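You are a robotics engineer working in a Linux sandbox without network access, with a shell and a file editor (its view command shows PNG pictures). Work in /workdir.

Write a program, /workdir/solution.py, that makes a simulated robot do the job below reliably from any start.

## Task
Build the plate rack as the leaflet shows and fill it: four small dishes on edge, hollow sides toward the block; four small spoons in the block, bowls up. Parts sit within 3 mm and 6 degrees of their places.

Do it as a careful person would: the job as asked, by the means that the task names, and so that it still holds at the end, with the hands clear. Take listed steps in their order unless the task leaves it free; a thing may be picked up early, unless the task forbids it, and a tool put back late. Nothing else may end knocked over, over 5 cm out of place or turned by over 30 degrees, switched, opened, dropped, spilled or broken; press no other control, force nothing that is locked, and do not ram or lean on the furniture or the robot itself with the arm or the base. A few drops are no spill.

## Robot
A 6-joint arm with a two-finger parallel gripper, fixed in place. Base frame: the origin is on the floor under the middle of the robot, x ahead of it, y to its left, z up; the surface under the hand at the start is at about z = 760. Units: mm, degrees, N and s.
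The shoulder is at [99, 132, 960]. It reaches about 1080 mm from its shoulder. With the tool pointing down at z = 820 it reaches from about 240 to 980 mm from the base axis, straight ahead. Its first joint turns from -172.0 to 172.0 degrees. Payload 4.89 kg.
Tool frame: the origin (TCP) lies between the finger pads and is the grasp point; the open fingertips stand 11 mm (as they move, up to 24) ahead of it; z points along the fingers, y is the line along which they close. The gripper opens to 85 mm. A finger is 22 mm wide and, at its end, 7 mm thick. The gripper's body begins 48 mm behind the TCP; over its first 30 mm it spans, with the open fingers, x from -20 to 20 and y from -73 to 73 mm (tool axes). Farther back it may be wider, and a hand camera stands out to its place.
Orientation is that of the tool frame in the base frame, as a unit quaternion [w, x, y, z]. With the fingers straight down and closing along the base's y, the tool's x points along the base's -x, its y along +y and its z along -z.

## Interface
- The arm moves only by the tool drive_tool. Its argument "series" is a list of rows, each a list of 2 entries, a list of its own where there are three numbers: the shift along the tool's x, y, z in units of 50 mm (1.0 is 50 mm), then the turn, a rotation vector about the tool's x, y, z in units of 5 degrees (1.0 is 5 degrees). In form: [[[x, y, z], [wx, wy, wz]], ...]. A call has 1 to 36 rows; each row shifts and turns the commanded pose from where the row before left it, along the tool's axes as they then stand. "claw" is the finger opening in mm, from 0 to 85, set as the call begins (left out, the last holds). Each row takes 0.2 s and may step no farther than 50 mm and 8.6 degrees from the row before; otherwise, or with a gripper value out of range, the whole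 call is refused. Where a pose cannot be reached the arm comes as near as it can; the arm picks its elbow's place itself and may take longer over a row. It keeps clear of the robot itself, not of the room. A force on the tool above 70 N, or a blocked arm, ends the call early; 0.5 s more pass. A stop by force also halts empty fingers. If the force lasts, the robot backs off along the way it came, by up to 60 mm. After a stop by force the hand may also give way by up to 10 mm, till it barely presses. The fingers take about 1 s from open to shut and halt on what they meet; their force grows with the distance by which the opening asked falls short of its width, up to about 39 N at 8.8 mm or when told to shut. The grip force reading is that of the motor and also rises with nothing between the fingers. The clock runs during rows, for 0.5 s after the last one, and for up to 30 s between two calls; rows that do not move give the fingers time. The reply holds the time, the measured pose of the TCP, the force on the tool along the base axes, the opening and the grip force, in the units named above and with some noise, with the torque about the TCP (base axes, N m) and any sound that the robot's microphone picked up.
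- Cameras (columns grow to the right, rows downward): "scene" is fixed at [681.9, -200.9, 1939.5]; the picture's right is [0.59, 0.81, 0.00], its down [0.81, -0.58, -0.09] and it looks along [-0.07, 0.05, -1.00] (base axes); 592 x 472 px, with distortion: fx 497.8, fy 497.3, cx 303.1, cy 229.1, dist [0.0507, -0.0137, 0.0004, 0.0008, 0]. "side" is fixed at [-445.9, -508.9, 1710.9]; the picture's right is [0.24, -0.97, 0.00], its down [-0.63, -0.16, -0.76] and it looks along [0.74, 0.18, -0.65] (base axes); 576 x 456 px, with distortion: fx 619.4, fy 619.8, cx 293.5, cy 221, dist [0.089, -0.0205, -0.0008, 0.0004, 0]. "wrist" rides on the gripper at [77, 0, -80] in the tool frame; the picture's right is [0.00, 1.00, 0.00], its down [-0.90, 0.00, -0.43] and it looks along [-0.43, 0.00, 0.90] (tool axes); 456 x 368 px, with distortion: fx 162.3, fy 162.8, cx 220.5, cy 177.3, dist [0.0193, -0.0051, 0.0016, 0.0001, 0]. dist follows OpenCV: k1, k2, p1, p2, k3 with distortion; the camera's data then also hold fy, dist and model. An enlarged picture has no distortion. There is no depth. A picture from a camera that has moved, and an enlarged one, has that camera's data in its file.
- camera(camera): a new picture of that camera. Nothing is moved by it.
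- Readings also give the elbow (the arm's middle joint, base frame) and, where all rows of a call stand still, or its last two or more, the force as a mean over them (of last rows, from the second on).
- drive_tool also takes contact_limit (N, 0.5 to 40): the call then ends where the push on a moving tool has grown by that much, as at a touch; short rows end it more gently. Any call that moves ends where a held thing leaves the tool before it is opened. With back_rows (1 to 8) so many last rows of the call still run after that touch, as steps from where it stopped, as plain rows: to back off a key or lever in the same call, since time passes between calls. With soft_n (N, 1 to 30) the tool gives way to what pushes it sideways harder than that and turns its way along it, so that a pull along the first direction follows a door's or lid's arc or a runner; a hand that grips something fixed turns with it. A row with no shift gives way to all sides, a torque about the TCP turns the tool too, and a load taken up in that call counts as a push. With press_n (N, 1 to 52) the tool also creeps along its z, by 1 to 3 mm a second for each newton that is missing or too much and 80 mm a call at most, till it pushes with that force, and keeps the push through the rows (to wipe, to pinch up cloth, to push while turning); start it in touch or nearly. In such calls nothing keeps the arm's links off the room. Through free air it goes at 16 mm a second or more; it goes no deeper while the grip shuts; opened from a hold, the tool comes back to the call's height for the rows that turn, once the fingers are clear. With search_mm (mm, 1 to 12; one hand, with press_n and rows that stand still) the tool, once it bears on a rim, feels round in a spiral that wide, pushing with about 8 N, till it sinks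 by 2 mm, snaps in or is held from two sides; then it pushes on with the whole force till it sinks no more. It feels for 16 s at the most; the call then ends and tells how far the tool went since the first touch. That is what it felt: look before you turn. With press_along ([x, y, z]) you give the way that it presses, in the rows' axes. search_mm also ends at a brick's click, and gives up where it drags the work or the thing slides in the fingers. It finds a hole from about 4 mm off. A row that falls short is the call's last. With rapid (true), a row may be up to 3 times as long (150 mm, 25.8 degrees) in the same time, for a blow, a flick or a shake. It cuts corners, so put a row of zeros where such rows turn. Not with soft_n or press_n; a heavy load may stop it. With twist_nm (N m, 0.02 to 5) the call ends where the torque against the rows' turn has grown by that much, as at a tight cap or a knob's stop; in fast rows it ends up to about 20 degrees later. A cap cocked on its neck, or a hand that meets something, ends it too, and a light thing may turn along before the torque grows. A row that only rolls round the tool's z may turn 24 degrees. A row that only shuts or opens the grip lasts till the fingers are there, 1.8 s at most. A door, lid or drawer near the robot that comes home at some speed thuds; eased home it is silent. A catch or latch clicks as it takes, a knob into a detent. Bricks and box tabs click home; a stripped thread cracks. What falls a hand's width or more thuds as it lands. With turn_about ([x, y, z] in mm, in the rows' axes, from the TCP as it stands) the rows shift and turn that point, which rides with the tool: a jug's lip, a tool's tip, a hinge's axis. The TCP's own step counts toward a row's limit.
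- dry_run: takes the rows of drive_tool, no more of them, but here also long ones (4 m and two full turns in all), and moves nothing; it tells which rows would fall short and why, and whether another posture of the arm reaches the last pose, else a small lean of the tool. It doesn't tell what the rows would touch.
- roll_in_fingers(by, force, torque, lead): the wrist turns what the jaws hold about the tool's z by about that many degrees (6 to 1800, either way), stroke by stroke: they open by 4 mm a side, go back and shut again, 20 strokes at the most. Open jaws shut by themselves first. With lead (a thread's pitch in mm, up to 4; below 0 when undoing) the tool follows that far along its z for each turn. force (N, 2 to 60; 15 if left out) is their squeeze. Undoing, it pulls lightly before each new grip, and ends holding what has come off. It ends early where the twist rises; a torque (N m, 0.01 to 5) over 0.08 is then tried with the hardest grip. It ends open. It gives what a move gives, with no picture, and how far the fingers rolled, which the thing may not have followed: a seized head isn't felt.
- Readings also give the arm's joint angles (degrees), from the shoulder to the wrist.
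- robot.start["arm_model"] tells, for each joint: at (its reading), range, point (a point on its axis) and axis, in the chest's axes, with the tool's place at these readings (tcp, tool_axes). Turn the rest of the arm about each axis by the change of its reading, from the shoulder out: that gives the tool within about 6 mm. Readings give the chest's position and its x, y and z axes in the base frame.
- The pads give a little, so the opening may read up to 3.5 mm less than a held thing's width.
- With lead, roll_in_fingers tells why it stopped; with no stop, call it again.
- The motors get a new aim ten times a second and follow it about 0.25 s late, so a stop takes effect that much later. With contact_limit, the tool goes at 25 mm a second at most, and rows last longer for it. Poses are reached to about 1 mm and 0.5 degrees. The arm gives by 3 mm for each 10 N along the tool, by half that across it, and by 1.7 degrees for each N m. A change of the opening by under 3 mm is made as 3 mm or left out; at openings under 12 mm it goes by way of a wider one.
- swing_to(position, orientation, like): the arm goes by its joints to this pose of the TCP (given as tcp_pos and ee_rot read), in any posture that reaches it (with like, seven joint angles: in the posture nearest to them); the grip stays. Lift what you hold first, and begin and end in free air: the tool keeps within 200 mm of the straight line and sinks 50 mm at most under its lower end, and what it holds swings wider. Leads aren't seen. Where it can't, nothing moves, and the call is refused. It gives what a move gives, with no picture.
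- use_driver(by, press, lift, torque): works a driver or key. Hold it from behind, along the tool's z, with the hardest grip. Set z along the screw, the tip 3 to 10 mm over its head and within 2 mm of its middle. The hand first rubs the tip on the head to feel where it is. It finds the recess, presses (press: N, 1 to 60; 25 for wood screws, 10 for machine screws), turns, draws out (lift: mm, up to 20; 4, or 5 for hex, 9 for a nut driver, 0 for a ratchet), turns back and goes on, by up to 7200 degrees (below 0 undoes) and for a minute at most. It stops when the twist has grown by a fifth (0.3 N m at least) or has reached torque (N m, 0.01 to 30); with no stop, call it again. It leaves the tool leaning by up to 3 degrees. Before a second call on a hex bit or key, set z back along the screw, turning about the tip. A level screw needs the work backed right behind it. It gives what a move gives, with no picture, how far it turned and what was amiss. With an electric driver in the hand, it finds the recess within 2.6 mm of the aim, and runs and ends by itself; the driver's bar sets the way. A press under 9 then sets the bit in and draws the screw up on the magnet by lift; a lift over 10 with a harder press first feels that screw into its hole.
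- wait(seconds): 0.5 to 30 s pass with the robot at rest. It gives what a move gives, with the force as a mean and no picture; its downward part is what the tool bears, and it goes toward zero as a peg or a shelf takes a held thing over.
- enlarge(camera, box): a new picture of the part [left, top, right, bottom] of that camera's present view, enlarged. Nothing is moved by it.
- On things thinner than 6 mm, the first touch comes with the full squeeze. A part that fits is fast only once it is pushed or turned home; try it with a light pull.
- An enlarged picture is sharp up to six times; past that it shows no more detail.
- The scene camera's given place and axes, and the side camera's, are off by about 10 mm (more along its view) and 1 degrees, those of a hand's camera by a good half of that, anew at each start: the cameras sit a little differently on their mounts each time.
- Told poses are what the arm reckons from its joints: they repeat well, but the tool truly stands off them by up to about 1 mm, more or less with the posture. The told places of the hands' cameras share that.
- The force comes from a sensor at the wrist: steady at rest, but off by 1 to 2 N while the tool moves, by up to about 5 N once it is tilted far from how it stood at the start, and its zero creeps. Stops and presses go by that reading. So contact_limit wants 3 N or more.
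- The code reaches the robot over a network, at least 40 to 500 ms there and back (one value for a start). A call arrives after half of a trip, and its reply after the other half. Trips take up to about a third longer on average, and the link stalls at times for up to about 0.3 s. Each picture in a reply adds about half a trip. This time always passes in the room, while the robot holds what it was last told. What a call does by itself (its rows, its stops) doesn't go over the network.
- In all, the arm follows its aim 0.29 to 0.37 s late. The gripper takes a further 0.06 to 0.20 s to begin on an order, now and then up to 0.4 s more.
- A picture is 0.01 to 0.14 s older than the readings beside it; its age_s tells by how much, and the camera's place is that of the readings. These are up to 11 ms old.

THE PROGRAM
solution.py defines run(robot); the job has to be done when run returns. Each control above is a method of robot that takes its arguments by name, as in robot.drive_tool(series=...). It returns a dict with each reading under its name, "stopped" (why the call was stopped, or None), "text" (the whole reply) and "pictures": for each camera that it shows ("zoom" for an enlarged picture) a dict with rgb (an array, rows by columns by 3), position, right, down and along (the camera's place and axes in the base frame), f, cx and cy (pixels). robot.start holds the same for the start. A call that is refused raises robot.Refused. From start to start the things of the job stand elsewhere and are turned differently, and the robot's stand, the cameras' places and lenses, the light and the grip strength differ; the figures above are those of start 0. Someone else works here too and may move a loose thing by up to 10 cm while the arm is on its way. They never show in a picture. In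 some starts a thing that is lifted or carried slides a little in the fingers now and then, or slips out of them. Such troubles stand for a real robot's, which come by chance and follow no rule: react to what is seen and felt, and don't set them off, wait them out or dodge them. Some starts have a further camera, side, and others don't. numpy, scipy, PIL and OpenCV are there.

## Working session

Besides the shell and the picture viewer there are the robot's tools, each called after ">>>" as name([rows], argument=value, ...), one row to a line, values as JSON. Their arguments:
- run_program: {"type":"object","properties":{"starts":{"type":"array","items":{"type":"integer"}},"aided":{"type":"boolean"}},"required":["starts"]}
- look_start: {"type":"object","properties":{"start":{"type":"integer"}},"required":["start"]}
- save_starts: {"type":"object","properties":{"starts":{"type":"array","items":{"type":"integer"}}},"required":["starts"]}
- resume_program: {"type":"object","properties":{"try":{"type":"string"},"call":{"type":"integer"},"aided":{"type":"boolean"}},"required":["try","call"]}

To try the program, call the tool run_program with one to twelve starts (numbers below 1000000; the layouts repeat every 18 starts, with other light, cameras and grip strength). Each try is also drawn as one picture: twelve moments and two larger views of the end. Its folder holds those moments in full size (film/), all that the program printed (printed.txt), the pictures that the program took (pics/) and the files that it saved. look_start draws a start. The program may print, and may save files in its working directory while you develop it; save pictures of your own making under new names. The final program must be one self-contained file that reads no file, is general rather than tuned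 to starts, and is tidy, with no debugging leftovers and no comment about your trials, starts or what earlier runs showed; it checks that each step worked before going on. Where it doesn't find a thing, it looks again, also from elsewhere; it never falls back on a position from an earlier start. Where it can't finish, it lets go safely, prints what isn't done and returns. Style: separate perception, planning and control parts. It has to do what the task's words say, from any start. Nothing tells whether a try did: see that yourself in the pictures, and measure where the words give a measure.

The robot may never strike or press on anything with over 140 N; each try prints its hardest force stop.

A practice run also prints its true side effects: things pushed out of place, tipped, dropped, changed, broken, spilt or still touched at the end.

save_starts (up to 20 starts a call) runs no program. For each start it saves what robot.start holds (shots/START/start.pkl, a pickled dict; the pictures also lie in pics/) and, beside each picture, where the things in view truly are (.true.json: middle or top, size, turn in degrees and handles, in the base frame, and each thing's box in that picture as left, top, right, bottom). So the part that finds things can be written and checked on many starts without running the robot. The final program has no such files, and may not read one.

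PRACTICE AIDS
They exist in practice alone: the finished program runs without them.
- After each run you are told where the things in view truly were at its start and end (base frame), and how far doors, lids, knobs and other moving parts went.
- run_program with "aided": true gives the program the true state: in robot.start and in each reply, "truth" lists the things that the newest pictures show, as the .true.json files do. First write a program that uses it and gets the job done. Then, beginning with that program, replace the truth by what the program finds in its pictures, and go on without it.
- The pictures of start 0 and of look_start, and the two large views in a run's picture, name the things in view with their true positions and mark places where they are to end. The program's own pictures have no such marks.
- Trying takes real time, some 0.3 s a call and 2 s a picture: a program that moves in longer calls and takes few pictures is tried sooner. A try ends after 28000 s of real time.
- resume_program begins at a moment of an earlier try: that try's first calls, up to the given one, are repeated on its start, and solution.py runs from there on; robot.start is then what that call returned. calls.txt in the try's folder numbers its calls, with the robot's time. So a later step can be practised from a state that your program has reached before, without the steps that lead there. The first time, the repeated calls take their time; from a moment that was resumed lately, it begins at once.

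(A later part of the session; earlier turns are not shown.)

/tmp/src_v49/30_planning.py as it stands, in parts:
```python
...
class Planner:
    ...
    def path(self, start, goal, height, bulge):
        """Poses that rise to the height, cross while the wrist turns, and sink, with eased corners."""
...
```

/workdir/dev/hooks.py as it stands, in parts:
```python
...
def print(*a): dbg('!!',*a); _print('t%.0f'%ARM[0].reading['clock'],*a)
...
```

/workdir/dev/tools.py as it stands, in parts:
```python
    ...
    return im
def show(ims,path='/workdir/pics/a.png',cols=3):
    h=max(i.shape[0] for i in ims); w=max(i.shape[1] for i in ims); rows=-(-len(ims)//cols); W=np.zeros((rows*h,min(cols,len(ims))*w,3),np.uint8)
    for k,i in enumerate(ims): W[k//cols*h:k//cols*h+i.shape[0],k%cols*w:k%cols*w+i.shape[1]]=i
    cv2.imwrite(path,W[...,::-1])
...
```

>>> run_program(starts=[98,99,100,101,103,104,105,106,107,108,109,110])

```text
start 98: the program ran to its end; ended at 1564 s after 1002 calls; force stops 0; side effects: none; picture: runs/050_start98/film.png
truly, at the start (base frame, mm): plate rack base middle [615.0, -163.0, 776.0], turned -135.0 degrees; wire divider middle [464.0, -313.0, 833.0], turned -135.0 degrees; wire divider middle [442.0, -336.0, 833.0], turned -135.0 degrees; wire divider middle [419.0, -359.0, 833.0], turned -135.0 degrees; wire divider middle [396.0, -381.0, 833.0], turned -135.0 degrees; wire divider middle [374.0, -404.0, 833.0], turned -135.0 degrees; small steel dish middle [880.0, 183.0, 777.0], turned 45.0 degrees; small steel dish middle [762.0, 67.0, 777.0], turned 45.0 degrees; small steel dish middle [1053.0, 85.0, 777.0], turned 61.0 degrees; small steel dish middle [878.0, -51.0, 777.0], turned 45.0 degrees;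 spoon block middle [463.0, -136.0, 790.0], turned -38.0 degrees; small steel spoon middle [318.0, -393.0, 778.0], turned -135.0 degrees; small steel spoon middle [296.0, -416.0, 778.0], turned -135.0 degrees; small steel spoon middle [273.0, -438.0, 778.0], turned -135.0 degrees; small steel spoon middle [250.0, -461.0, 778.0], turned -135.0 degrees; plate rack leaflet middle [718.0, -324.0, 893.0], turned -135.0 degrees
truly, at the end (base frame, mm): plate rack base middle [615.0, -163.0, 776.0], turned -135.0 degrees; wire divider middle [706.0, -72.0, 831.0], turned -135.0 degrees; wire divider middle [685.0, -94.0, 831.0], turned -135.0 degrees; wire divider middle [663.0, -115.0, 831.0], turned -135.0 degrees; wire divider middle [642.0, -136.0, 831.0], turned -135.0 degrees; wire divider middle [619.0, -159.0, 831.0], turned -135.0 degrees; small steel dish middle [676.0, -102.0, 849.0], turned -43.0 degrees; small steel dish middle [634.0, -144.0, 849.0], turned -43.0 degrees; small steel dish middle [697.0, -80.0, 849.0], turned -45.0 degrees; small steel dish middle [655.0, -123.0, 849.0], turned -43.0 degrees; spoon block middle [552.0, -226.0, 810.0], turned 45.0 degrees; small steel spoon middle [583.0, -257.0, 864.0], turned -135.0 degrees; small steel spoon middle [564.0, -238.0, 864.0], turned -135.0 degrees; small steel spoon middle [541.0, -215.0, 864.0], turned -135.0 degrees; small steel spoon middle [523.0, -196.0, 864.0], turned -135.0 degrees; plate rack leaflet middle [718.0, -324.0, 893.0], turned -135.0 degrees

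start 99: the program ran to its end; ended at 1520 s after 979 calls; force stops 0; side effects: none; picture: runs/050_start99/film.png
truly, at the start (base frame, mm): plate rack base middle [686.0, -304.0, 776.0], turned -135.0 degrees; wire divider middle [535.0, -455.0, 833.0], turned -135.0 degrees; wire divider middle [512.0, -478.0, 833.0], turned -135.0 degrees; wire divider middle [490.0, -500.0, 833.0], turned -135.0 degrees; wire divider middle [467.0, -523.0, 833.0], turned -135.0 degrees; wire divider middle [445.0, -545.0, 833.0], turned -135.0 degrees; small steel dish middle [912.0, 56.0, 777.0], turned 50.0 degrees; small steel dish middle [806.0, -71.0, 777.0], turned 50.0 degrees; small steel dish middle [1120.0, -11.0, 776.0], turned 9.0 degrees; small steel dish middle [933.0, -178.0, 777.0], turned 50.0 degrees; spoon block middle [622.0, -162.0, 790.0], turned 96.0 degrees; small steel spoon middle [389.0, -535.0, 778.0], turned -135.0 degrees; small steel spoon middle [366.0, -557.0, 778.0], turned -135.0 degrees; small steel spoon middle [344.0, -580.0, 778.0], turned -135.0 degrees; small steel spoon middle [321.0, -603.0, 778.0], turned -135.0 degrees
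truly, at the end (base frame, mm): plate rack base middle [686.0, -304.0, 776.0], turned -135.0 degrees; wire divider middle [777.0, -214.0, 831.0], turned -135.0 degrees; wire divider middle [755.0, -235.0, 831.0], turned -135.0 degrees; wire divider middle [734.0, -256.0, 831.0], turned -135.0 degrees; wire divider middle [713.0, -278.0, 831.0], turned -135.0 degrees; wire divider middle [688.0, -303.0, 831.0], turned -135.0 degrees; small steel dish middle [747.0, -243.0, 849.0], turned -42.0 degrees; small steel dish middle [704.0, -286.0, 849.0], turned -41.0 degrees; small steel dish middle [768.0, -222.0, 849.0], turned -72.0 degrees; small steel dish middle [724.0, -263.0, 850.0], turned -44.0 degrees; spoon block middle [622.0, -368.0, 810.0], turned 45.0 degrees; small steel spoon middle [657.0, -402.0, 864.0], turned -135.0 degrees; small steel spoon middle [633.0, -377.0, 864.0], turned -135.0 degrees; small steel spoon middle [614.0, -360.0, 864.0], turned -135.0 degrees; small steel spoon middle [592.0, -337.0, 864.0], turned -135.0 degrees; plate rack leaflet middle [767.0, -484.0, 893.0], turned -135.0 degrees

start 100: the program ran to its end; ended at 1366 s after 978 calls; force stops 0; side effects: none; picture: runs/050_start100/film.png
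truly, at the start (base frame, mm): plate rack base middle [509.0, -269.0, 776.0], turned -135.0 degrees; wire divider middle [358.0, -420.0, 833.0], turned -135.0 degrees; wire divider middle [336.0, -442.0, 833.0], turned -135.0 degrees; wire divider middle [313.0, -465.0, 833.0], turned -135.0 degrees; wire divider middle [290.0, -487.0, 833.0], turned -135.0 degrees; wire divider middle [268.0, -510.0, 833.0], turned -135.0 degrees; small steel dish middle [794.0, 83.0, 777.0], turned 39.0 degrees; small steel dish middle [665.0, -22.0, 777.0], turned 39.0 degrees; small steel dish middle [924.0, -37.0, 777.0], turned -50.0 degrees; small steel dish middle [770.0, -150.0, 777.0], turned 39.0 degrees; spoon block middle [365.0, -207.0, 790.0], turned 169.0 degrees; small steel spoon middle [212.0, -499.0, 778.0], turned -135.0 degrees; small steel spoon middle [189.0, -522.0, 778.0], turned -135.0 degrees; small steel spoon middle [167.0, -545.0, 778.0], turned -135.0 degrees; small steel spoon middle [144.0, -567.0, 778.0], turned -135.0 degrees; large blue board middle [782.0, -34.0, 764.0], turned -141.0 degrees
truly, at the end (base frame, mm): plate rack base middle [509.0, -269.0, 776.0], turned -135.0 degrees; wire divider middle [600.0, -179.0, 831.0], turned -135.0 degrees; wire divider middle [579.0, -200.0, 831.0], turned -135.0 degrees; wire divider middle [558.0, -221.0, 831.0], turned -135.0 degrees; wire divider middle [536.0, -242.0, 831.0], turned -135.0 degrees; wire divider middle [511.0, -267.0, 831.0], turned -135.0 degrees; small steel dish middle [568.0, -208.0, 849.0], turned -42.0 degrees; small steel dish middle [551.0, -231.0, 850.0], turned -43.0 degrees; small steel dish middle [593.0, -189.0, 850.0], turned -51.0 degrees; small steel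 dish middle [529.0, -252.0, 849.0], turned -43.0 degrees; spoon block middle [445.0, -332.0, 810.0], turned -135.0 degrees; small steel spoon middle [479.0, -366.0, 864.0], turned -135.0 degrees; small steel spoon middle [455.0, -343.0, 864.0], turned -135.0 degrees; small steel spoon middle [436.0, -323.0, 864.0], turned -135.0 degrees; small steel spoon middle [416.0, -303.0, 864.0], turned -135.0 degrees; plate rack leaflet middle [590.0, -449.0, 893.0], turned -135.0 degrees

start 101: the program ran to its end; ended at 1961 s after 1083 calls; force stops 0; side effects: none; picture: runs/050_start101/film.png
truly, at the start (base frame, mm): plate rack base middle [613.0, -225.0, 776.0], turned -136.0 degrees; wire divider middle [464.0, -384.0, 833.0], turned -135.0 degrees; wire divider middle [442.0, -407.0, 833.0], turned -135.0 degrees; wire divider middle [419.0, -429.0, 833.0], turned -135.0 degrees; wire divider middle [396.0, -452.0, 833.0], turned -135.0 degrees; wire divider middle [374.0, -475.0, 833.0], turned -135.0 degrees; small steel dish middle [876.0, 110.0, 777.0], turned 46.0 degrees; small steel dish middle [762.0, -11.0, 777.0], turned 46.0 degrees; small steel dish middle [1046.0, 17.0, 777.0], turned 62.0 degrees; small steel dish middle [923.0, -149.0, 777.0], turned 174.0 degrees; spoon block middle [404.0, -267.0, 797.0], turned 132.0 degrees; small steel spoon middle [318.0, -464.0, 778.0], turned -135.0 degrees; small steel spoon middle [296.0, -487.0, 778.0], turned -135.0 degrees; small steel spoon middle [273.0, -509.0, 778.0], turned -135.0 degrees; small steel spoon middle [250.0, -532.0, 778.0], turned -135.0 degrees; plate rack leaflet middle [696.0, -413.0, 893.0], turned -135.0 degrees
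truly, at the end (base frame, mm): plate rack base middle [613.0, -225.0, 776.0], turned -136.0 degrees; wire divider middle [706.0, -137.0, 831.0], turned -136.0 degrees; wire divider middle [684.0, -157.0, 831.0], turned -136.0 degrees; wire divider middle [662.0, -178.0, 831.0], turned -136.0 degrees; wire divider middle [640.0, -199.0, 831.0], turned -136.0 degrees; wire divider middle [617.0, -221.0, 831.0], turned -137.0 degrees; small steel dish middle [675.0, -165.0, 849.0], turned -45.0 degrees; small steel dish middle [631.0, -205.0, 850.0], turned -46.0 degrees; small steel dish middle [697.0, -143.0, 850.0], turned -45.0 degrees; small steel dish middle [655.0, -188.0, 850.0], turned 133.0 degrees; spoon block middle [547.0, -287.0, 810.0], turned -137.0 degrees; small steel spoon middle [580.0, -322.0, 864.0], turned -137.0 degrees; small steel spoon middle [559.0, -299.0, 864.0], turned -136.0 degrees; small steel spoon middle [539.0, -278.0, 864.0], turned -136.0 degrees; small steel spoon middle [519.0, -257.0, 864.0], turned -137.0 degrees; plate rack leaflet middle [696.0, -413.0, 893.0], turned -135.0 degrees
Dish: it is no longer where it was seen.

start 103: the program ran to its end; ended at 1615 s after 984 calls; force stops 0; side effects: none; picture: runs/050_start103/film.png
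truly, at the start (base frame, mm): plate rack base middle [638.0, -245.0, 776.0], turned -140.0 degrees; wire divider middle [500.0, -420.0, 833.0], turned -135.0 degrees; wire divider middle [477.0, -442.0, 833.0], turned -135.0 degrees; wire divider middle [454.0, -465.0, 833.0], turned -135.0 degrees; wire divider middle [432.0, -487.0, 833.0], turned -135.0 degrees; wire divider middle [409.0, -510.0, 833.0], turned -135.0 degrees; small steel dish middle [935.0, 93.0, 777.0], turned 39.0 degrees; small steel dish middle [806.0, -12.0, 777.0], turned 39.0 degrees; small steel dish middle [1101.0, -13.0, 777.0], turned -35.0 degrees; small steel dish middle [911.0, -140.0, 777.0], turned 39.0 degrees; spoon block middle [357.0, -366.0, 798.0], turned -90.0 degrees; small steel spoon middle [354.0, -499.0, 778.0], turned -135.0 degrees; small steel spoon middle [331.0, -522.0, 778.0], turned -135.0 degrees; small steel spoon middle [308.0, -545.0, 778.0], turned -135.0 degrees; small steel spoon middle [286.0, -567.0, 778.0], turned -135.0 degrees; lid middle [315.0, -817.0, 997.0], turned 45.0 degrees
truly, at the end (base frame, mm): plate rack base middle [638.0, -246.0, 776.0], turned -140.0 degrees; wire divider middle [737.0, -164.0, 831.0], turned -140.0 degrees; wire divider middle [714.0, -183.0, 831.0], turned -140.0 degrees; wire divider middle [691.0, -202.0, 831.0], turned -140.0 degrees; wire divider middle [668.0, -221.0, 831.0], turned -140.0 degrees; wire divider middle [640.0, -244.0, 831.0], turned -140.0 degrees; small steel dish middle [704.0, -189.0, 850.0], turned -49.0 degrees; small steel dish middle [660.0, -230.0, 850.0], turned -48.0 degrees; small steel dish middle [729.0, -172.0, 849.0], turned -66.0 degrees; small steel dish middle [682.0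, -210.0, 849.0], turned -50.0 degrees; spoon block middle [569.0, -303.0, 810.0], turned -140.0 degrees; small steel spoon middle [600.0, -340.0, 864.0], turned -140.0 degrees; small steel spoon middle [580.0, -317.0, 864.0], turned -140.0 degrees; small steel spoon middle [561.0, -293.0, 864.0], turned -140.0 degrees; small steel spoon middle [543.0, -269.0, 864.0], turned -140.0 degrees; plate rack leaflet middle [732.0, -449.0, 893.0], turned -135.0 degrees

start 104: the program ran to its end; ended at 1864 s after 1029 calls; force stops 0; side effects: none; picture: runs/050_start104/film.png
truly, at the start (base frame, mm): plate rack base middle [571.0, -263.0, 776.0], turned -138.0 degrees; wire divider middle [429.0, -420.0, 833.0], turned -135.0 degrees; wire divider middle [406.0, -442.0, 833.0], turned -135.0 degrees; wire divider middle [384.0, -465.0, 833.0], turned -135.0 degrees; wire divider middle [361.0, -487.0, 833.0], turned -135.0 degrees; wire divider middle [338.0, -510.0, 833.0], turned -135.0 degrees; small steel dish middle [825.0, 89.0, 777.0], turned 49.0 degrees; small steel dish middle [717.0, -37.0, 777.0], turned 49.0 degrees; small steel dish middle [1008.0, 22.0, 777.0], turned -136.0 degrees; small steel dish middle [843.0, -145.0, 777.0], turned 49.0 degrees; spoon block middle [332.0, -323.0, 798.0], turned -40.0 degrees; small steel spoon middle [283.0, -499.0, 778.0], turned -135.0 degrees; small steel spoon middle [260.0, -522.0, 778.0], turned -135.0 degrees; small steel spoon middle [238.0, -545.0, 778.0], turned -135.0 degrees; small steel spoon middle [215.0, -567.0, 778.0], turned -135.0 degrees; small blue board middle [315.0, -477.0, 771.0], turned -135.0 degrees
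truly, at the end (base frame, mm): plate rack base middle [583.0, -276.0, 776.0], turned -136.0 degrees; wire divider middle [676.0, -187.0, 831.0], turned -136.0 degrees; wire divider middle [654.0, -208.0, 831.0], turned -136.0 degrees; wire divider middle [632.0, -229.0, 831.0], turned -136.0 degrees; wire divider middle [611.0, -250.0, 831.0], turned -136.0 degrees; wire divider middle [587.0, -272.0, 831.0], turned -137.0 degrees; small steel dish middle [645.0, -216.0, 849.0], turned -43.0 degrees; small steel dish middle [602.0, -258.0, 849.0], turned -42.0 degrees; small steel dish middle [665.0, -194.0, 850.0], turned 134.0 degrees; small steel dish middle [624.0, -237.0, 849.0], turned -39.0 degrees; spoon block middle [518.0, -338.0, 810.0], turned 44.0 degrees; small steel spoon middle [552.0, -373.0, 864.0], turned -136.0 degrees; small steel spoon middle [530.0, -352.0, 864.0], turned -136.0 degrees; small steel spoon middle [508.0, -326.0, 864.0], turned -136.0 degrees; small steel spoon middle [489.0, -308.0, 864.0], turned -136.0 degrees; plate rack leaflet middle [661.0, -449.0, 893.0], turned -135.0 degrees

start 105: the program ran to its end; ended at 1560 s after 962 calls; force stops 0; side effects: none; picture: runs/050_start105/film.png
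truly, at the start (base frame, mm): plate rack base middle [629.0, -259.0, 776.0], turned -136.0 degrees; wire divider middle [500.0, -420.0, 833.0], turned -135.0 degrees; wire divider middle [477.0, -442.0, 833.0], turned -135.0 degrees; wire divider middle [454.0, -465.0, 833.0], turned -135.0 degrees; wire divider middle [432.0, -487.0, 833.0], turned -135.0 degrees; wire divider middle [409.0, -510.0, 833.0], turned -135.0 degrees; small steel dish middle [907.0, 74.0, 777.0], turned 45.0 degrees; small steel dish middle [789.0, -44.0, 777.0], turned 45.0 degrees; small steel dish middle [1071.0, -59.0, 777.0], turned -24.0 degrees; small steel dish middle [907.0, -161.0, 777.0], turned 45.0 degrees; spoon block middle [373.0, -373.0, 798.0], turned -45.0 degrees; small steel spoon middle [354.0, -499.0, 778.0], turned -135.0 degrees; small steel spoon middle [331.0, -522.0, 778.0], turned -135.0 degrees; small steel spoon middle [308.0, -545.0, 778.0], turned -135.0 degrees; small steel spoon middle [286.0, -567.0, 778.0], turned -135.0 degrees; small blue board middle [385.0, -477.0, 771.0], turned -135.0 degrees
truly, at the end (base frame, mm): plate rack base middle [629.0, -259.0, 776.0], turned -136.0 degrees; wire divider middle [722.0, -171.0, 831.0], turned -136.0 degrees; wire divider middle [700.0, -192.0, 831.0], turned -136.0 degrees; wire divider middle [678.0, -213.0, 831.0], turned -136.0 degrees; wire divider middle [657.0, -233.0, 831.0], turned -136.0 degrees; wire divider middle [631.0, -258.0, 831.0], turned -136.0 degrees; small steel dish middle [690.0, -198.0, 850.0], turned -43.0 degrees; small steel dish middle [647.0, -240.0, 850.0], turned -43.0 degrees; small steel dish middle [713.0, -178.0, 850.0], turned -53.0 degrees; small steel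 dish middle [670.0, -220.0, 849.0], turned -45.0 degrees; spoon block middle [564.0, -321.0, 810.0], turned 44.0 degrees; small steel spoon middle [594.0, -353.0, 864.0], turned -136.0 degrees; small steel spoon middle [574.0, -331.0, 864.0], turned -136.0 degrees; small steel spoon middle [553.0, -310.0, 864.0], turned -137.0 degrees; small steel spoon middle [536.0, -292.0, 864.0], turned -136.0 degrees; plate rack leaflet middle [732.0, -449.0, 893.0], turned -135.0 degrees

start 106: the program ran to its end; ended at 2130 s after 1292 calls; force stops 0; side effects: none; picture: runs/050_start106/film.png
truly, at the start (base frame, mm): plate rack base middle [625.0, -332.0, 776.0], turned -134.0 degrees; wire divider middle [500.0, -490.0, 833.0], turned -135.0 degrees; wire divider middle [477.0, -513.0, 833.0], turned -135.0 degrees; wire divider middle [454.0, -536.0, 833.0], turned -135.0 degrees; wire divider middle [432.0, -558.0, 833.0], turned -135.0 degrees; wire divider middle [409.0, -581.0, 833.0], turned -135.0 degrees; small steel dish middle [928.0, 7.0, 777.0], turned 37.0 degrees; small steel dish middle [795.0, -93.0, 777.0], turned 37.0 degrees; small steel dish middle [1028.0, -126.0, 777.0], turned 37.0 degrees; small steel dish middle [954.0, -294.0, 775.0], turned -147.0 degrees; spoon block middle [373.0, -443.0, 798.0], turned -45.0 degrees; small steel spoon middle [354.0, -570.0, 778.0], turned -135.0 degrees; small steel spoon middle [331.0, -593.0, 778.0], turned -135.0 degrees; small steel spoon middle [308.0, -615.0, 778.0], turned -135.0 degrees; small steel spoon middle [286.0, -638.0, 778.0], turned -135.0 degrees; small blue board middle [385.0, -548.0, 771.0], turned -135.0 degrees
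truly, at the end (base frame, mm): plate rack base middle [619.0, -326.0, 776.0], turned -133.0 degrees; wire divider middle [707.0, -233.0, 831.0], turned -133.0 degrees; wire divider middle [687.0, -255.0, 831.0], turned -133.0 degrees; wire divider middle [666.0, -277.0, 831.0], turned -133.0 degrees; wire divider middle [645.0, -299.0, 831.0], turned -133.0 degrees; wire divider middle [623.0, -322.0, 831.0], turned -133.0 degrees; small steel dish middle [679.0, -264.0, 849.0], turned -42.0 degrees; small steel dish middle [636.0, -306.0, 849.0], turned -37.0 degrees; small steel dish middle [701.0, -244.0, 850.0], turned -43.0 degrees; small steel dish middle [658.0, -285.0, 849.0], turned 138.0 degrees; spoon block middle [557.0, -392.0, 810.0], turned 47.0 degrees; small steel spoon middle [592.0, -425.0, 864.0], turned -133.0 degrees; small steel spoon middle [570.0, -405.0, 864.0], turned -133.0 degrees; small steel spoon middle [549.0, -383.0, 864.0], turned -133.0 degrees; small steel spoon middle [527.0, -364.0, 864.0], turned -133.0 degrees; plate rack leaflet middle [732.0, -520.0, 893.0], turned -135.0 degrees
Dish: the dish is not seen in the fingers.
Dish: it is not in the fingers as it should be.
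Dish: it is no longer where it was seen.

start 107: the program ran to its end; ended at 5986 s after 3267 calls; force stops 0; side effects: none; picture: runs/050_start107/film.png
truly, at the start (base frame, mm): plate rack base middle [538.0, -295.0, 776.0], turned -133.0 degrees; wire divider middle [394.0, -455.0, 833.0], turned -135.0 degrees; wire divider middle [371.0, -478.0, 833.0], turned -135.0 degrees; wire divider middle [348.0, -500.0, 833.0], turned -135.0 degrees; wire divider middle [326.0, -523.0, 833.0], turned -135.0 degrees; wire divider middle [303.0, -545.0, 833.0], turned -135.0 degrees; small steel dish middle [799.0, 35.0, 777.0], turned 46.0 degrees; small steel dish middle [685.0, -85.0, 777.0], turned 46.0 degrees; small steel dish middle [1003.0, -38.0, 776.0], turned -98.0 degrees; small steel dish middle [805.0, -199.0, 777.0], turned 46.0 degrees; spoon block middle [267.0, -408.0, 798.0], turned -45.0 degrees; small steel spoon middle [248.0, -535.0, 778.0], turned -135.0 degrees; small steel spoon middle [225.0, -557.0, 778.0], turned -135.0 degrees; small steel spoon middle [202.0, -580.0, 778.0], turned -135.0 degrees; small steel spoon middle [180.0, -603.0, 778.0], turned -135.0 degrees; small blue board middle [279.0, -513.0, 771.0], turned -135.0 degrees
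truly, at the end (base frame, mm): plate rack base middle [539.0, -295.0, 776.0], turned -134.0 degrees; wire divider middle [627.0, -205.0, 831.0], turned -134.0 degrees; wire divider middle [586.0, -246.0, 845.0], turned -134.0 degrees; wire divider middle [583.0, -250.0, 831.0], turned -134.0 degrees; wire divider middle [607.0, -225.0, 831.0], turned -134.0 degrees; wire divider middle [562.0, -272.0, 831.0], turned -134.0 degrees; small steel dish middle [799.0, 35.0, 777.0], turned 46.0 degrees; small steel dish middle [685.0, -85.0, 777.0], turned 46.0 degrees; small steel dish middle [1003.0, -38.0, 776.0], turned -98.0 degrees; small steel dish middle [805.0, -199.0, 777.0], turned 46.0 degrees; spoon block middle [266.0, -409.0, 798.0], turned -45.0 degrees; small steel spoon middle [247.0, -535.0, 778.0], turned -135.0 degrees; small steel spoon middle [224.0, -558.0, 778.0], turned -135.0 degrees; small steel spoon middle [201.0, -580.0, 778.0], turned -135.0 degrees; small steel spoon middle [179.0, -603.0, 778.0], turned -135.0 degrees; small blue board middle [279.0, -513.0, 771.0], turned -135.0 degrees
Divider: it does not come up.
Divider: it has left the fingers.
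Divider: one is not where it was seen.
Divider: one is not where it was seen.
Divider: one is not where it was seen.
Divider: one is not where it was seen.
Divider: one is not where it was seen.
Divider: one is not where it was seen.
Divider: one is not where it was seen.
Divider: one is not where it was seen.
Divider: one is not where it was seen.
Divider: one is not where it was seen.
Divider: none can be taken.
Divider: one is not where it was seen.
Divider: one is not where it was seen.
Divider: one is not where it was seen.
Divider: one is not where it was seen.
Divider: one is not where it was seen.
Divider: one is not where it was seen.
Not done, since a divider could not be set in. Not on the rack: 1 x divider, 1 x block, 4 x dish, 4 x spoon.

start 108: the program ran to its end; ended at 1703 s after 1092 calls; force stops 0; side effects: none; picture: runs/050_start108/film.png
truly, at the start (base frame, mm): plate rack base middle [606.0, -216.0, 776.0], turned -131.0 degrees; wire divider middle [464.0, -384.0, 833.0], turned -135.0 degrees; wire divider middle [442.0, -407.0, 833.0], turned -135.0 degrees; wire divider middle [419.0, -429.0, 833.0], turned -135.0 degrees; wire divider middle [396.0, -452.0, 833.0], turned -135.0 degrees; wire divider middle [374.0, -475.0, 833.0], turned -135.0 degrees; small steel dish middle [868.0, 112.0, 777.0], turned 47.0 degrees; small steel dish middle [755.0, -10.0, 777.0], turned 47.0 degrees; small steel dish middle [1042.0, 26.0, 777.0], turned 57.0 degrees; small steel dish middle [877.0, -122.0, 777.0], turned 47.0 degrees; spoon block middle [386.0, -321.0, 798.0], turned -48.0 degrees; small steel spoon middle [318.0, -464.0, 778.0], turned -135.0 degrees; small steel spoon middle [296.0, -487.0, 778.0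], turned -135.0 degrees; small steel spoon middle [273.0, -509.0, 778.0], turned -135.0 degrees; small steel spoon middle [250.0, -532.0, 778.0], turned -135.0 degrees; plate rack leaflet middle [696.0, -413.0, 893.0], turned -135.0 degrees
truly, at the end (base frame, mm): plate rack base middle [606.0, -216.0, 776.0], turned -132.0 degrees; wire divider middle [691.0, -120.0, 831.0], turned -132.0 degrees; wire divider middle [671.0, -143.0, 831.0], turned -132.0 degrees; wire divider middle [652.0, -165.0, 831.0], turned -132.0 degrees; wire divider middle [632.0, -187.0, 831.0], turned -132.0 degrees; wire divider middle [608.0, -214.0, 831.0], turned -132.0 degrees; small steel dish middle [664.0, -152.0, 849.0], turned -39.0 degrees; small steel dish middle [623.0, -195.0, 849.0], turned -38.0 degrees; small steel dish middle [684.0, -129.0, 849.0], turned -41.0 degrees; small steel dish middle [644.0, -174.0, 849.0], turned -42.0 degrees; spoon block middle [547.0, -283.0, 810.0], turned 48.0 degrees; small steel spoon middle [579.0, -313.0, 864.0], turned -132.0 degrees; small steel spoon middle [558.0, -294.0, 864.0], turned -132.0 degrees; small steel spoon middle [536.0, -274.0, 864.0], turned -132.0 degrees; small steel spoon middle [513.0, -252.0, 864.0], turned -132.0 degrees; plate rack leaflet middle [696.0, -413.0, 893.0], turned -135.0 degrees
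Dish: it is no longer where it was seen.

start 109: the program ran to its end; ended at 1455 s after 951 calls; force stops 0; side effects: none; picture: runs/050_start109/film.png
truly, at the start (base frame, mm): plate rack base middle [533.0, -216.0, 776.0], turned -138.0 degrees; wire divider middle [394.0, -384.0, 833.0], turned -135.0 degrees; wire divider middle [371.0, -407.0, 833.0], turned -135.0 degrees; wire divider middle [348.0, -430.0, 833.0], turned -135.0 degrees; wire divider middle [326.0, -452.0, 833.0], turned -135.0 degrees; wire divider middle [303.0, -475.0, 833.0], turned -135.0 degrees; small steel dish middle [800.0, 118.0, 777.0], turned 54.0 degrees; small steel dish middle [702.0, -15.0, 777.0], turned 54.0 degrees; small steel dish middle [995.0, 7.0, 777.0], turned 132.0 degrees; small steel dish middle [836.0, -114.0, 777.0], turned 54.0 degrees; spoon block middle [267.0, -337.0, 798.0], turned -45.0 degrees; small steel spoon middle [247.0, -464.0, 778.0], turned -135.0 degrees; small steel spoon middle [225.0, -487.0, 778.0], turned -135.0 degrees; small steel spoon middle [202.0, -509.0, 778.0], turned -135.0 degrees; small steel spoon middle [180.0, -532.0, 778.0], turned -135.0 degrees; plate rack leaflet middle [625.0, -414.0, 893.0], turned -135.0 degrees
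truly, at the end (base frame, mm): plate rack base middle [533.0, -216.0, 776.0], turned -138.0 degrees; wire divider middle [629.0, -131.0, 831.0], turned -138.0 degrees; wire divider middle [607.0, -151.0, 831.0], turned -138.0 degrees; wire divider middle [584.0, -171.0, 831.0], turned -138.0 degrees; wire divider middle [562.0, -191.0, 831.0], turned -138.0 degrees; wire divider middle [537.0, -213.0, 831.0], turned -139.0 degrees; small steel dish middle [599.0, -161.0, 850.0], turned -48.0 degrees; small steel dish middle [553.0, -199.0, 849.0], turned -44.0 degrees; small steel dish middle [621.0, -141.0, 849.0], turned -4.0 degrees; small steel dish middle [576.0, -181.0, 850.0], turned -40.0 degrees; spoon block middle [466.0, -276.0, 810.0], turned 42.0 degrees; small steel spoon middle [495.0, -309.0, 864.0], turned -138.0 degrees; small steel spoon middle [478.0, -290.0, 864.0], turned -138.0 degrees; small steel spoon middle [454.0, -264.0, 864.0], turned -138.0 degrees; small steel spoon middle [438.0, -245.0, 864.0], turned -138.0 degrees; plate rack leaflet middle [625.0, -414.0, 893.0], turned -135.0 degrees

start 110: the program ran to its end; ended at 1627 s after 1119 calls; force stops 0; side effects: none; picture: runs/050_start110/film.png
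truly, at the start (base frame, mm): plate rack base middle [526.0, -202.0, 776.0], turned -144.0 degrees; wire divider middle [394.0, -384.0, 833.0], turned -135.0 degrees; wire divider middle [371.0, -407.0, 833.0], turned -135.0 degrees; wire divider middle [348.0, -429.0, 833.0], turned -135.0 degrees; wire divider middle [326.0, -452.0, 833.0], turned -135.0 degrees; wire divider middle [303.0, -475.0, 833.0], turned -135.0 degrees; small steel dish middle [800.0, 118.0, 777.0], turned 45.0 degrees; small steel dish middle [683.0, 0.0, 777.0], turned 45.0 degrees; small steel dish middle [1005.0, 10.0, 777.0], turned -126.0 degrees; small steel dish middle [859.0, -168.0, 777.0], turned 48.0 degrees; spoon block middle [267.0, -337.0, 798.0], turned -45.0 degrees; small steel spoon middle [248.0, -464.0, 778.0], turned -135.0 degrees; small steel spoon middle [225.0, -487.0, 778.0], turned -135.0 degrees; small steel spoon middle [202.0, -509.0, 778.0], turned -135.0 degrees; small steel spoon middle [180.0, -532.0, 778.0], turned -135.0 degrees; plate rack leaflet middle [617.0, -425.0, 893.0], turned -136.0 degrees
truly, at the end (base frame, mm): plate rack base middle [525.0, -202.0, 776.0], turned -144.0 degrees; wire divider middle [629.0, -128.0, 831.0], turned -144.0 degrees; wire divider middle [605.0, -145.0, 831.0], turned -144.0 degrees; wire divider middle [581.0, -163.0, 831.0], turned -144.0 degrees; wire divider middle [556.0, -180.0, 831.0], turned -144.0 degrees; wire divider middle [529.0, -199.0, 831.0], turned -144.0 degrees; small steel dish middle [596.0, -152.0, 849.0], turned -53.0 degrees; small steel dish middle [546.0, -186.0, 849.0], turned -51.0 degrees; small steel dish middle [619.0, -133.0, 850.0], turned 127.0 degrees; small steel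 dish middle [570.0, -168.0, 849.0], turned -51.0 degrees; spoon block middle [452.0, -255.0, 810.0], turned 36.0 degrees; small steel spoon middle [479.0, -292.0, 864.0], turned -143.0 degrees; small steel spoon middle [462.0, -269.0, 864.0], turned -144.0 degrees; small steel spoon middle [443.0, -242.0, 864.0], turned -144.0 degrees; small steel spoon middle [427.0, -222.0, 864.0], turned -144.0 degrees; plate rack leaflet middle [617.0, -425.0, 893.0], turned -136.0 degrees
Dish: the arm was stopped: stopped in row 25: the held thing left the tool; the commanded pose is now the measured one.
```

View /workdir/runs/050_start107/film.png

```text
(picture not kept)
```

```bash
cd /workdir; ls runs/050_start107; ls runs/050_start107/pics | wc -l; ls runs/050_start107/pics | head -20; cat runs/050_start107/printed.txt; du -sh runs; df -h /workdir | tail -1; sed -n 1,3p runs/050_start107/calls.txt
```

```text
calls.txt
film
film.png
pics
printed.txt
solution.py
1526
000_scene.json
000_scene.png
000_side.json
000_side.png
000_wrist.json
000_wrist.png
001_wrist.json
001_wrist.png
003_scene.json
003_scene.png
008_zoom.json
008_zoom.png
013_zoom.json
013_zoom.png
018_zoom.json
018_zoom.png
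023_zoom.json
023_zoom.png
028_zoom.json
028_zoom.png
Divider: it does not come up.
Divider: it has left the fingers.
Divider: one is not where it was seen.
Divider: one is not where it was seen.
Divider: one is not where it was seen.
Divider: one is not where it was seen.
Divider: one is not where it was seen.
Divider: one is not where it was seen.
Divider: one is not where it was seen.
Divider: one is not where it was seen.
Divider: one is not where it was seen.
Divider: one is not where it was seen.
Divider: none can be taken.
Divider: one is not where it was seen.
Divider: one is not where it was seen.
Divider: one is not where it was seen.
Divider: one is not where it was seen.
Divider: one is not where it was seen.
Divider: one is not where it was seen.
Not done, since a divider could not be set in. Not on the rack: 1 x divider, 1 x block, 4 x dish, 4 x spoon.
11G	runs
/dev/vda        252G   13G   69G  16% /
1 0.2 s camera
2 2.3 s drive_tool
3 2.7 s camera
```

```bash
cd /workdir; cat > dev/seq.py <<'E'
"""dev/seq.py RUN t0 t1 [width] : montage of a try's own pictures"""
import sys,glob,cv2,numpy as np,os
run,t0,t1=sys.argv[1],float(sys.argv[2]),float(sys.argv[3]); w=int(sys.argv[4]) if len(sys.argv)>4 else 260
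T={int(l.split()[0]):float(l.split()[1]) for l in open(f'/workdir/runs/{run}/calls.txt') if l.split()[0].isdigit()}
ims=[]
for f in sorted(glob.glob(f'/workdir/runs/{run}/pics/*zoom.png'),key=lambda f:int(os.path.basename(f).split('_')[0])):
    n=int(os.path.basename(f).split('_')[0])
    if t0<=T.get(n,-1)<=t1:
        im=cv2.imread(f); s=w/max(im.shape[:2]); im=cv2.resize(im,None,fx=s,fy=s,interpolation=cv2.INTER_AREA)
        c=np.zeros((int(w*.85),w,3),np.uint8); im=im[:c.shape[0]]; c[:im.shape[0],:im.shape[1]]=im; cv2.putText(c,f'{n} t{T[n]:.0f}',(3,14),0,.45,(0,255,255),1,cv2.LINE_AA); ims.append(c)
cols=1560//w; ims+=[ims[0]*0]*(-len(ims)%cols)
cv2.imwrite('/workdir/pics/a.png',np.vstack([np.hstack(ims[i:i+cols]) for i in range(0,len(ims),cols)])); print(len(ims))
E
python3 dev/seq.py 050_start107 190 680 195
```

```text
56
```

View /workdir/pics/a.png

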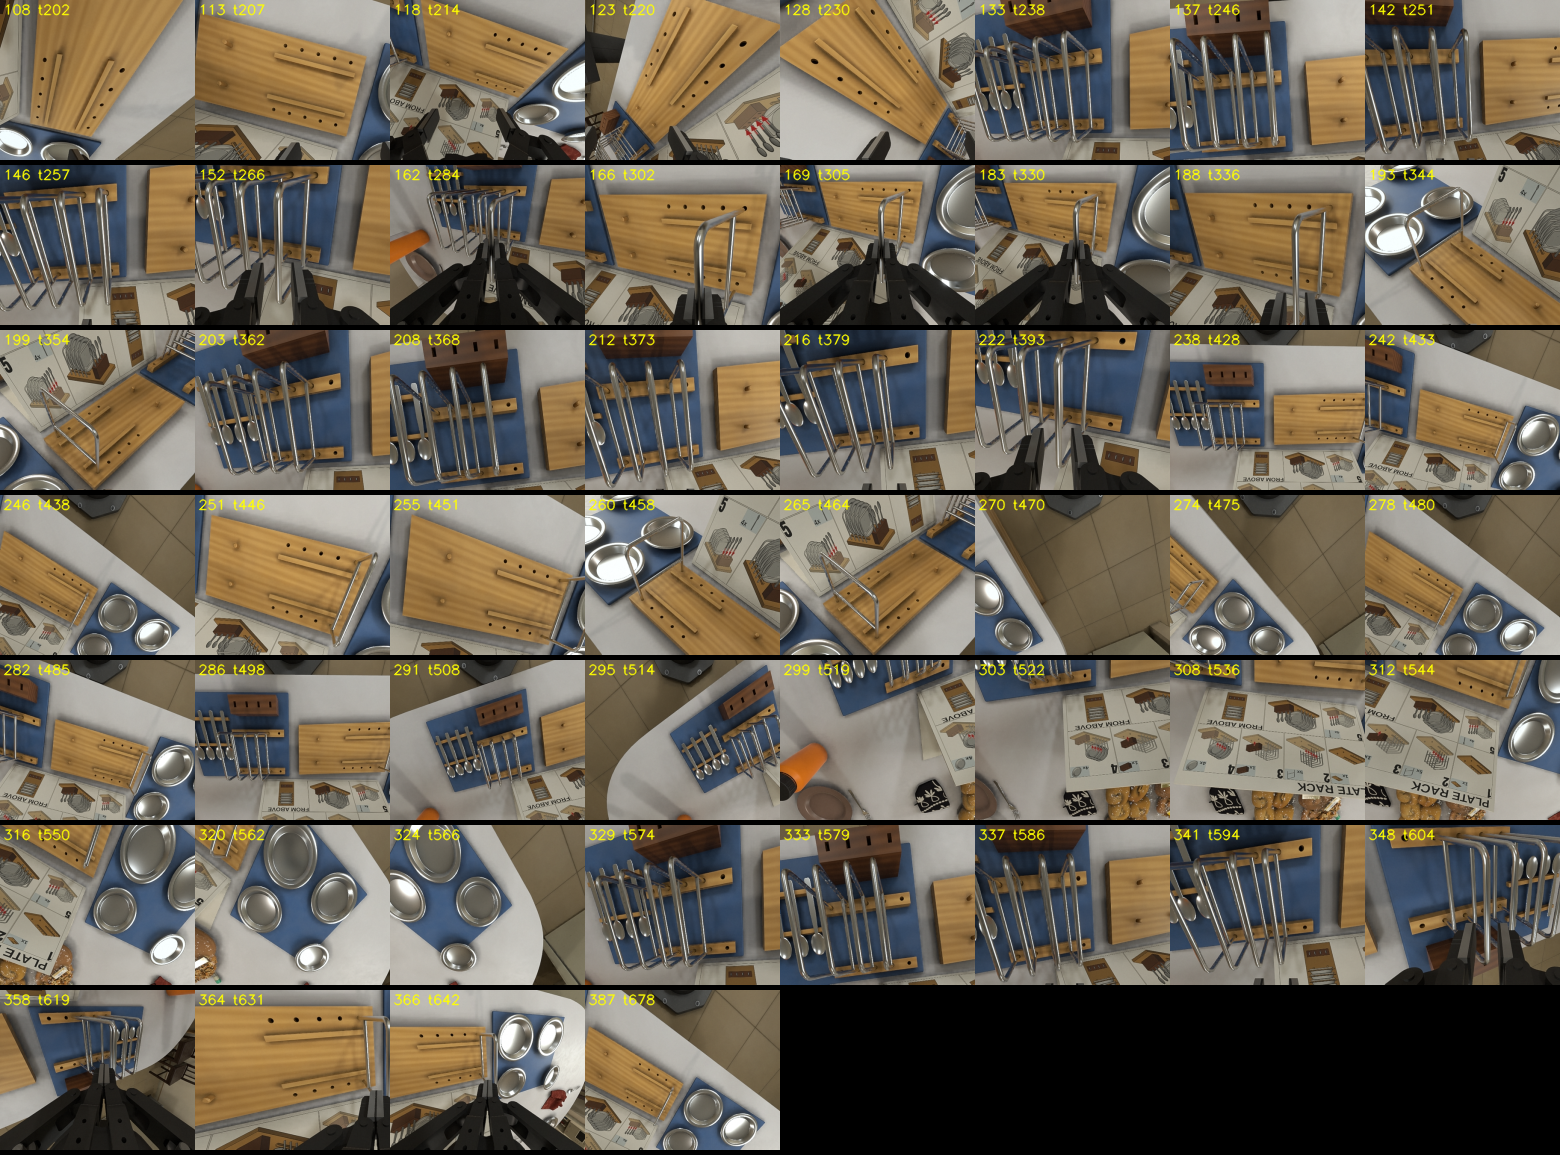

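```bash
cd /workdir; python3 dev/seq.py 050_start107 625 735 390; awk '$2>600 && $2<680' runs/050_start107/calls.txt | tr '\n' ';'
```

```text
12
346 602.2 s drive_tool;347 603.6 s drive_tool;348 604.0 s enlarge;349 604.6 s dry_run;350 607.4 s drive_tool;351 608.7 s drive_tool;352 609.1 s enlarge;353 610.5 s dry_run;354 613.4 s drive_tool;355 614.7 s drive_tool;356 615.1 s enlarge;357 615.7 s dry_run;358 619.3 s drive_tool;359 620.6 s drive_tool;360 621.0 s enlarge;361 621.8 s dry_run;362 629.2 s drive_tool;363 630.5 s drive_tool;364 631.0 s enlarge;365 633.8 s dry_run;366 642.2 s drive_tool;367 648.5 s drive_tool;368 649.8 s drive_tool;369 650.2 s enlarge;370 651.1 s dry_run;371 657.4 s drive_tool;372 658.7 s drive_tool;373 659.2 s enlarge;374 659.9 s dry_run;375 662.6 s drive_tool;376 664.0 s drive_tool;377 664.4 s enlarge;378 665.1 s dry_run;379 667.8 s drive_tool;380 669.0 s drive_tool;381 669.6 s enlarge;382 670.2 s dry_run;383 672.9 s drive_tool;384 674.3 s drive_tool;385 674.8 s enlarge;386 675.4 s dry_run;387 678.1 s drive_tool;388 679.4 s drive_tool;389 679.9 s enlarge;
```

View /workdir/pics/a.png

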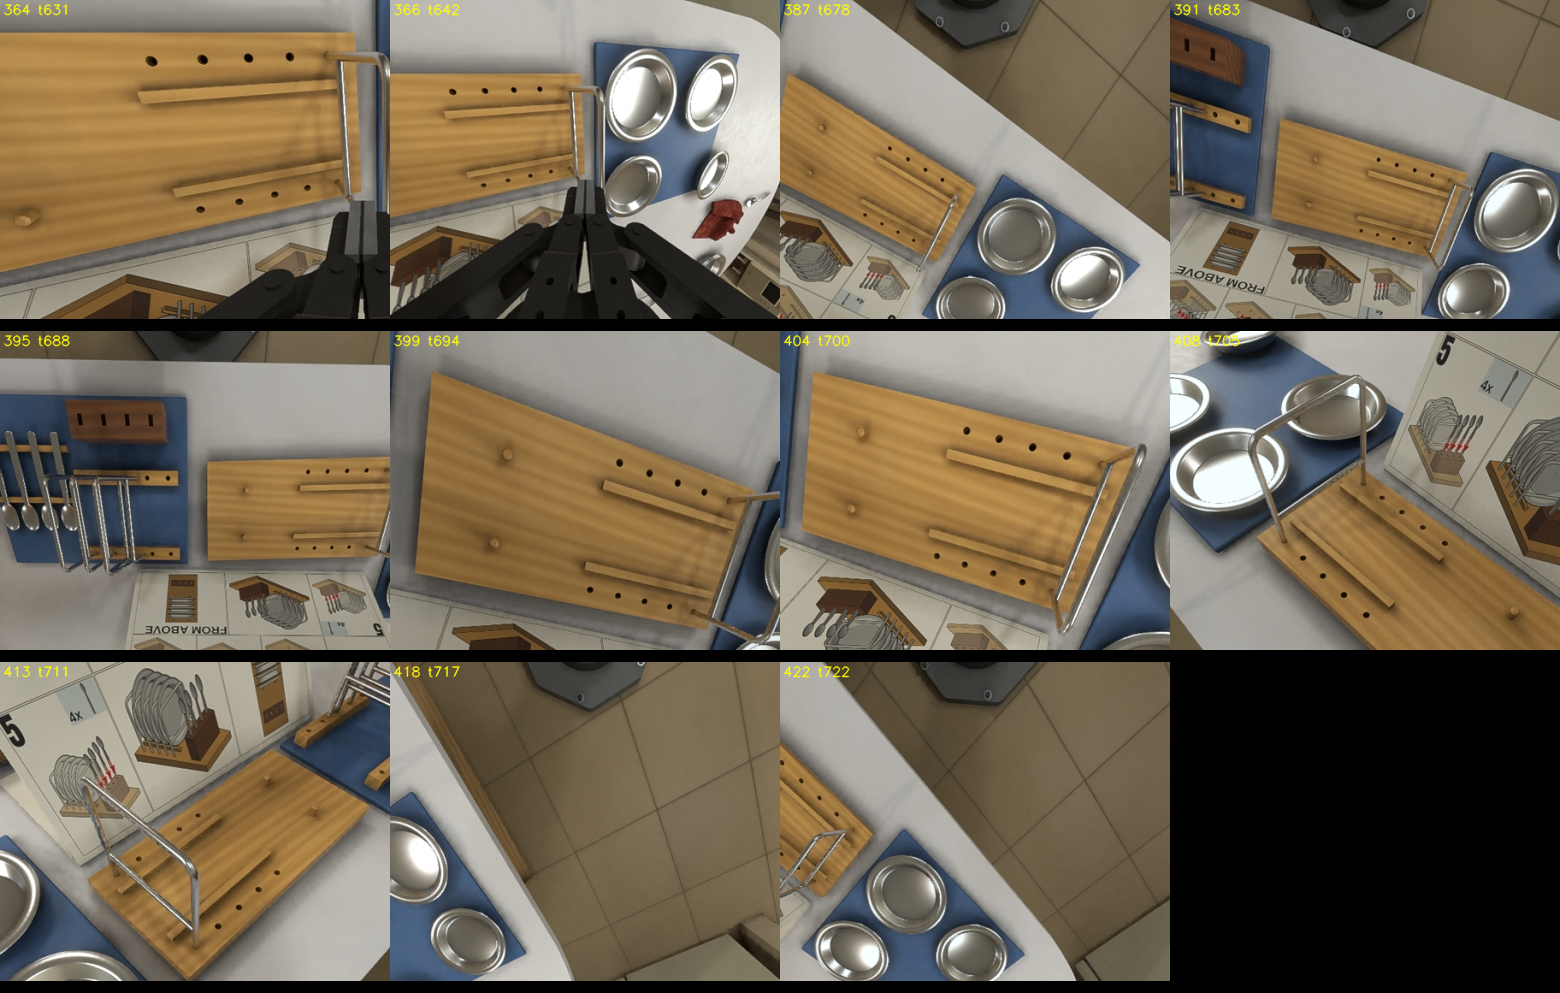

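```bash
cd /workdir; ls runs/050_start107/pics | grep png | sort -n | sed -n 55,70p | tr '\n' ' '; python3 dev/seq.py 050_start107 590 645 520; cat runs/050_start107/pics/358_zoom.json
```

```text
270_zoom.png 274_zoom.png 278_zoom.png 282_zoom.png 286_zoom.png 291_zoom.png 295_zoom.png 299_zoom.png 303_zoom.png 308_zoom.png 312_zoom.png 316_zoom.png 320_zoom.png 324_zoom.png 329_zoom.png 333_zoom.png 6
{"position": [451.3, -509.7, 1006.8], "right": [-0.6211, -0.6136, 0.4876], "down": [-0.4851, 0.7896, 0.3758], "along": [-0.6155, -0.0031, -0.7881], "f": 221.7, "cx": 250.6, "cy": 147.8, "age_s": 0.04}
```

View /workdir/pics/a.png

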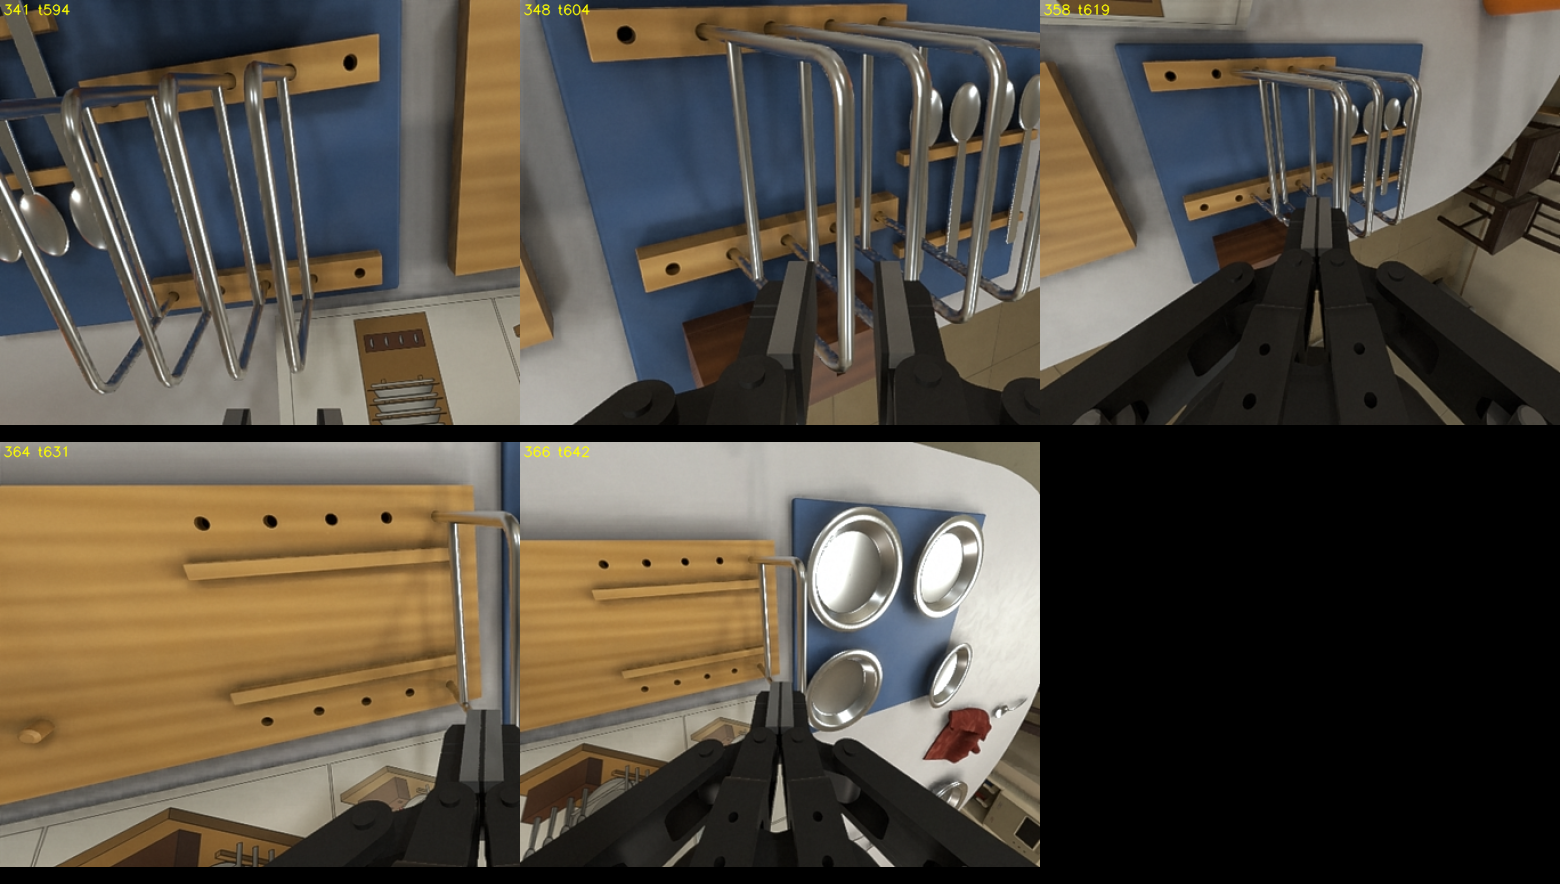

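```bash
cd /workdir; python3 dev/seq.py 050_start107 800 1230 220
```

```text
42
```

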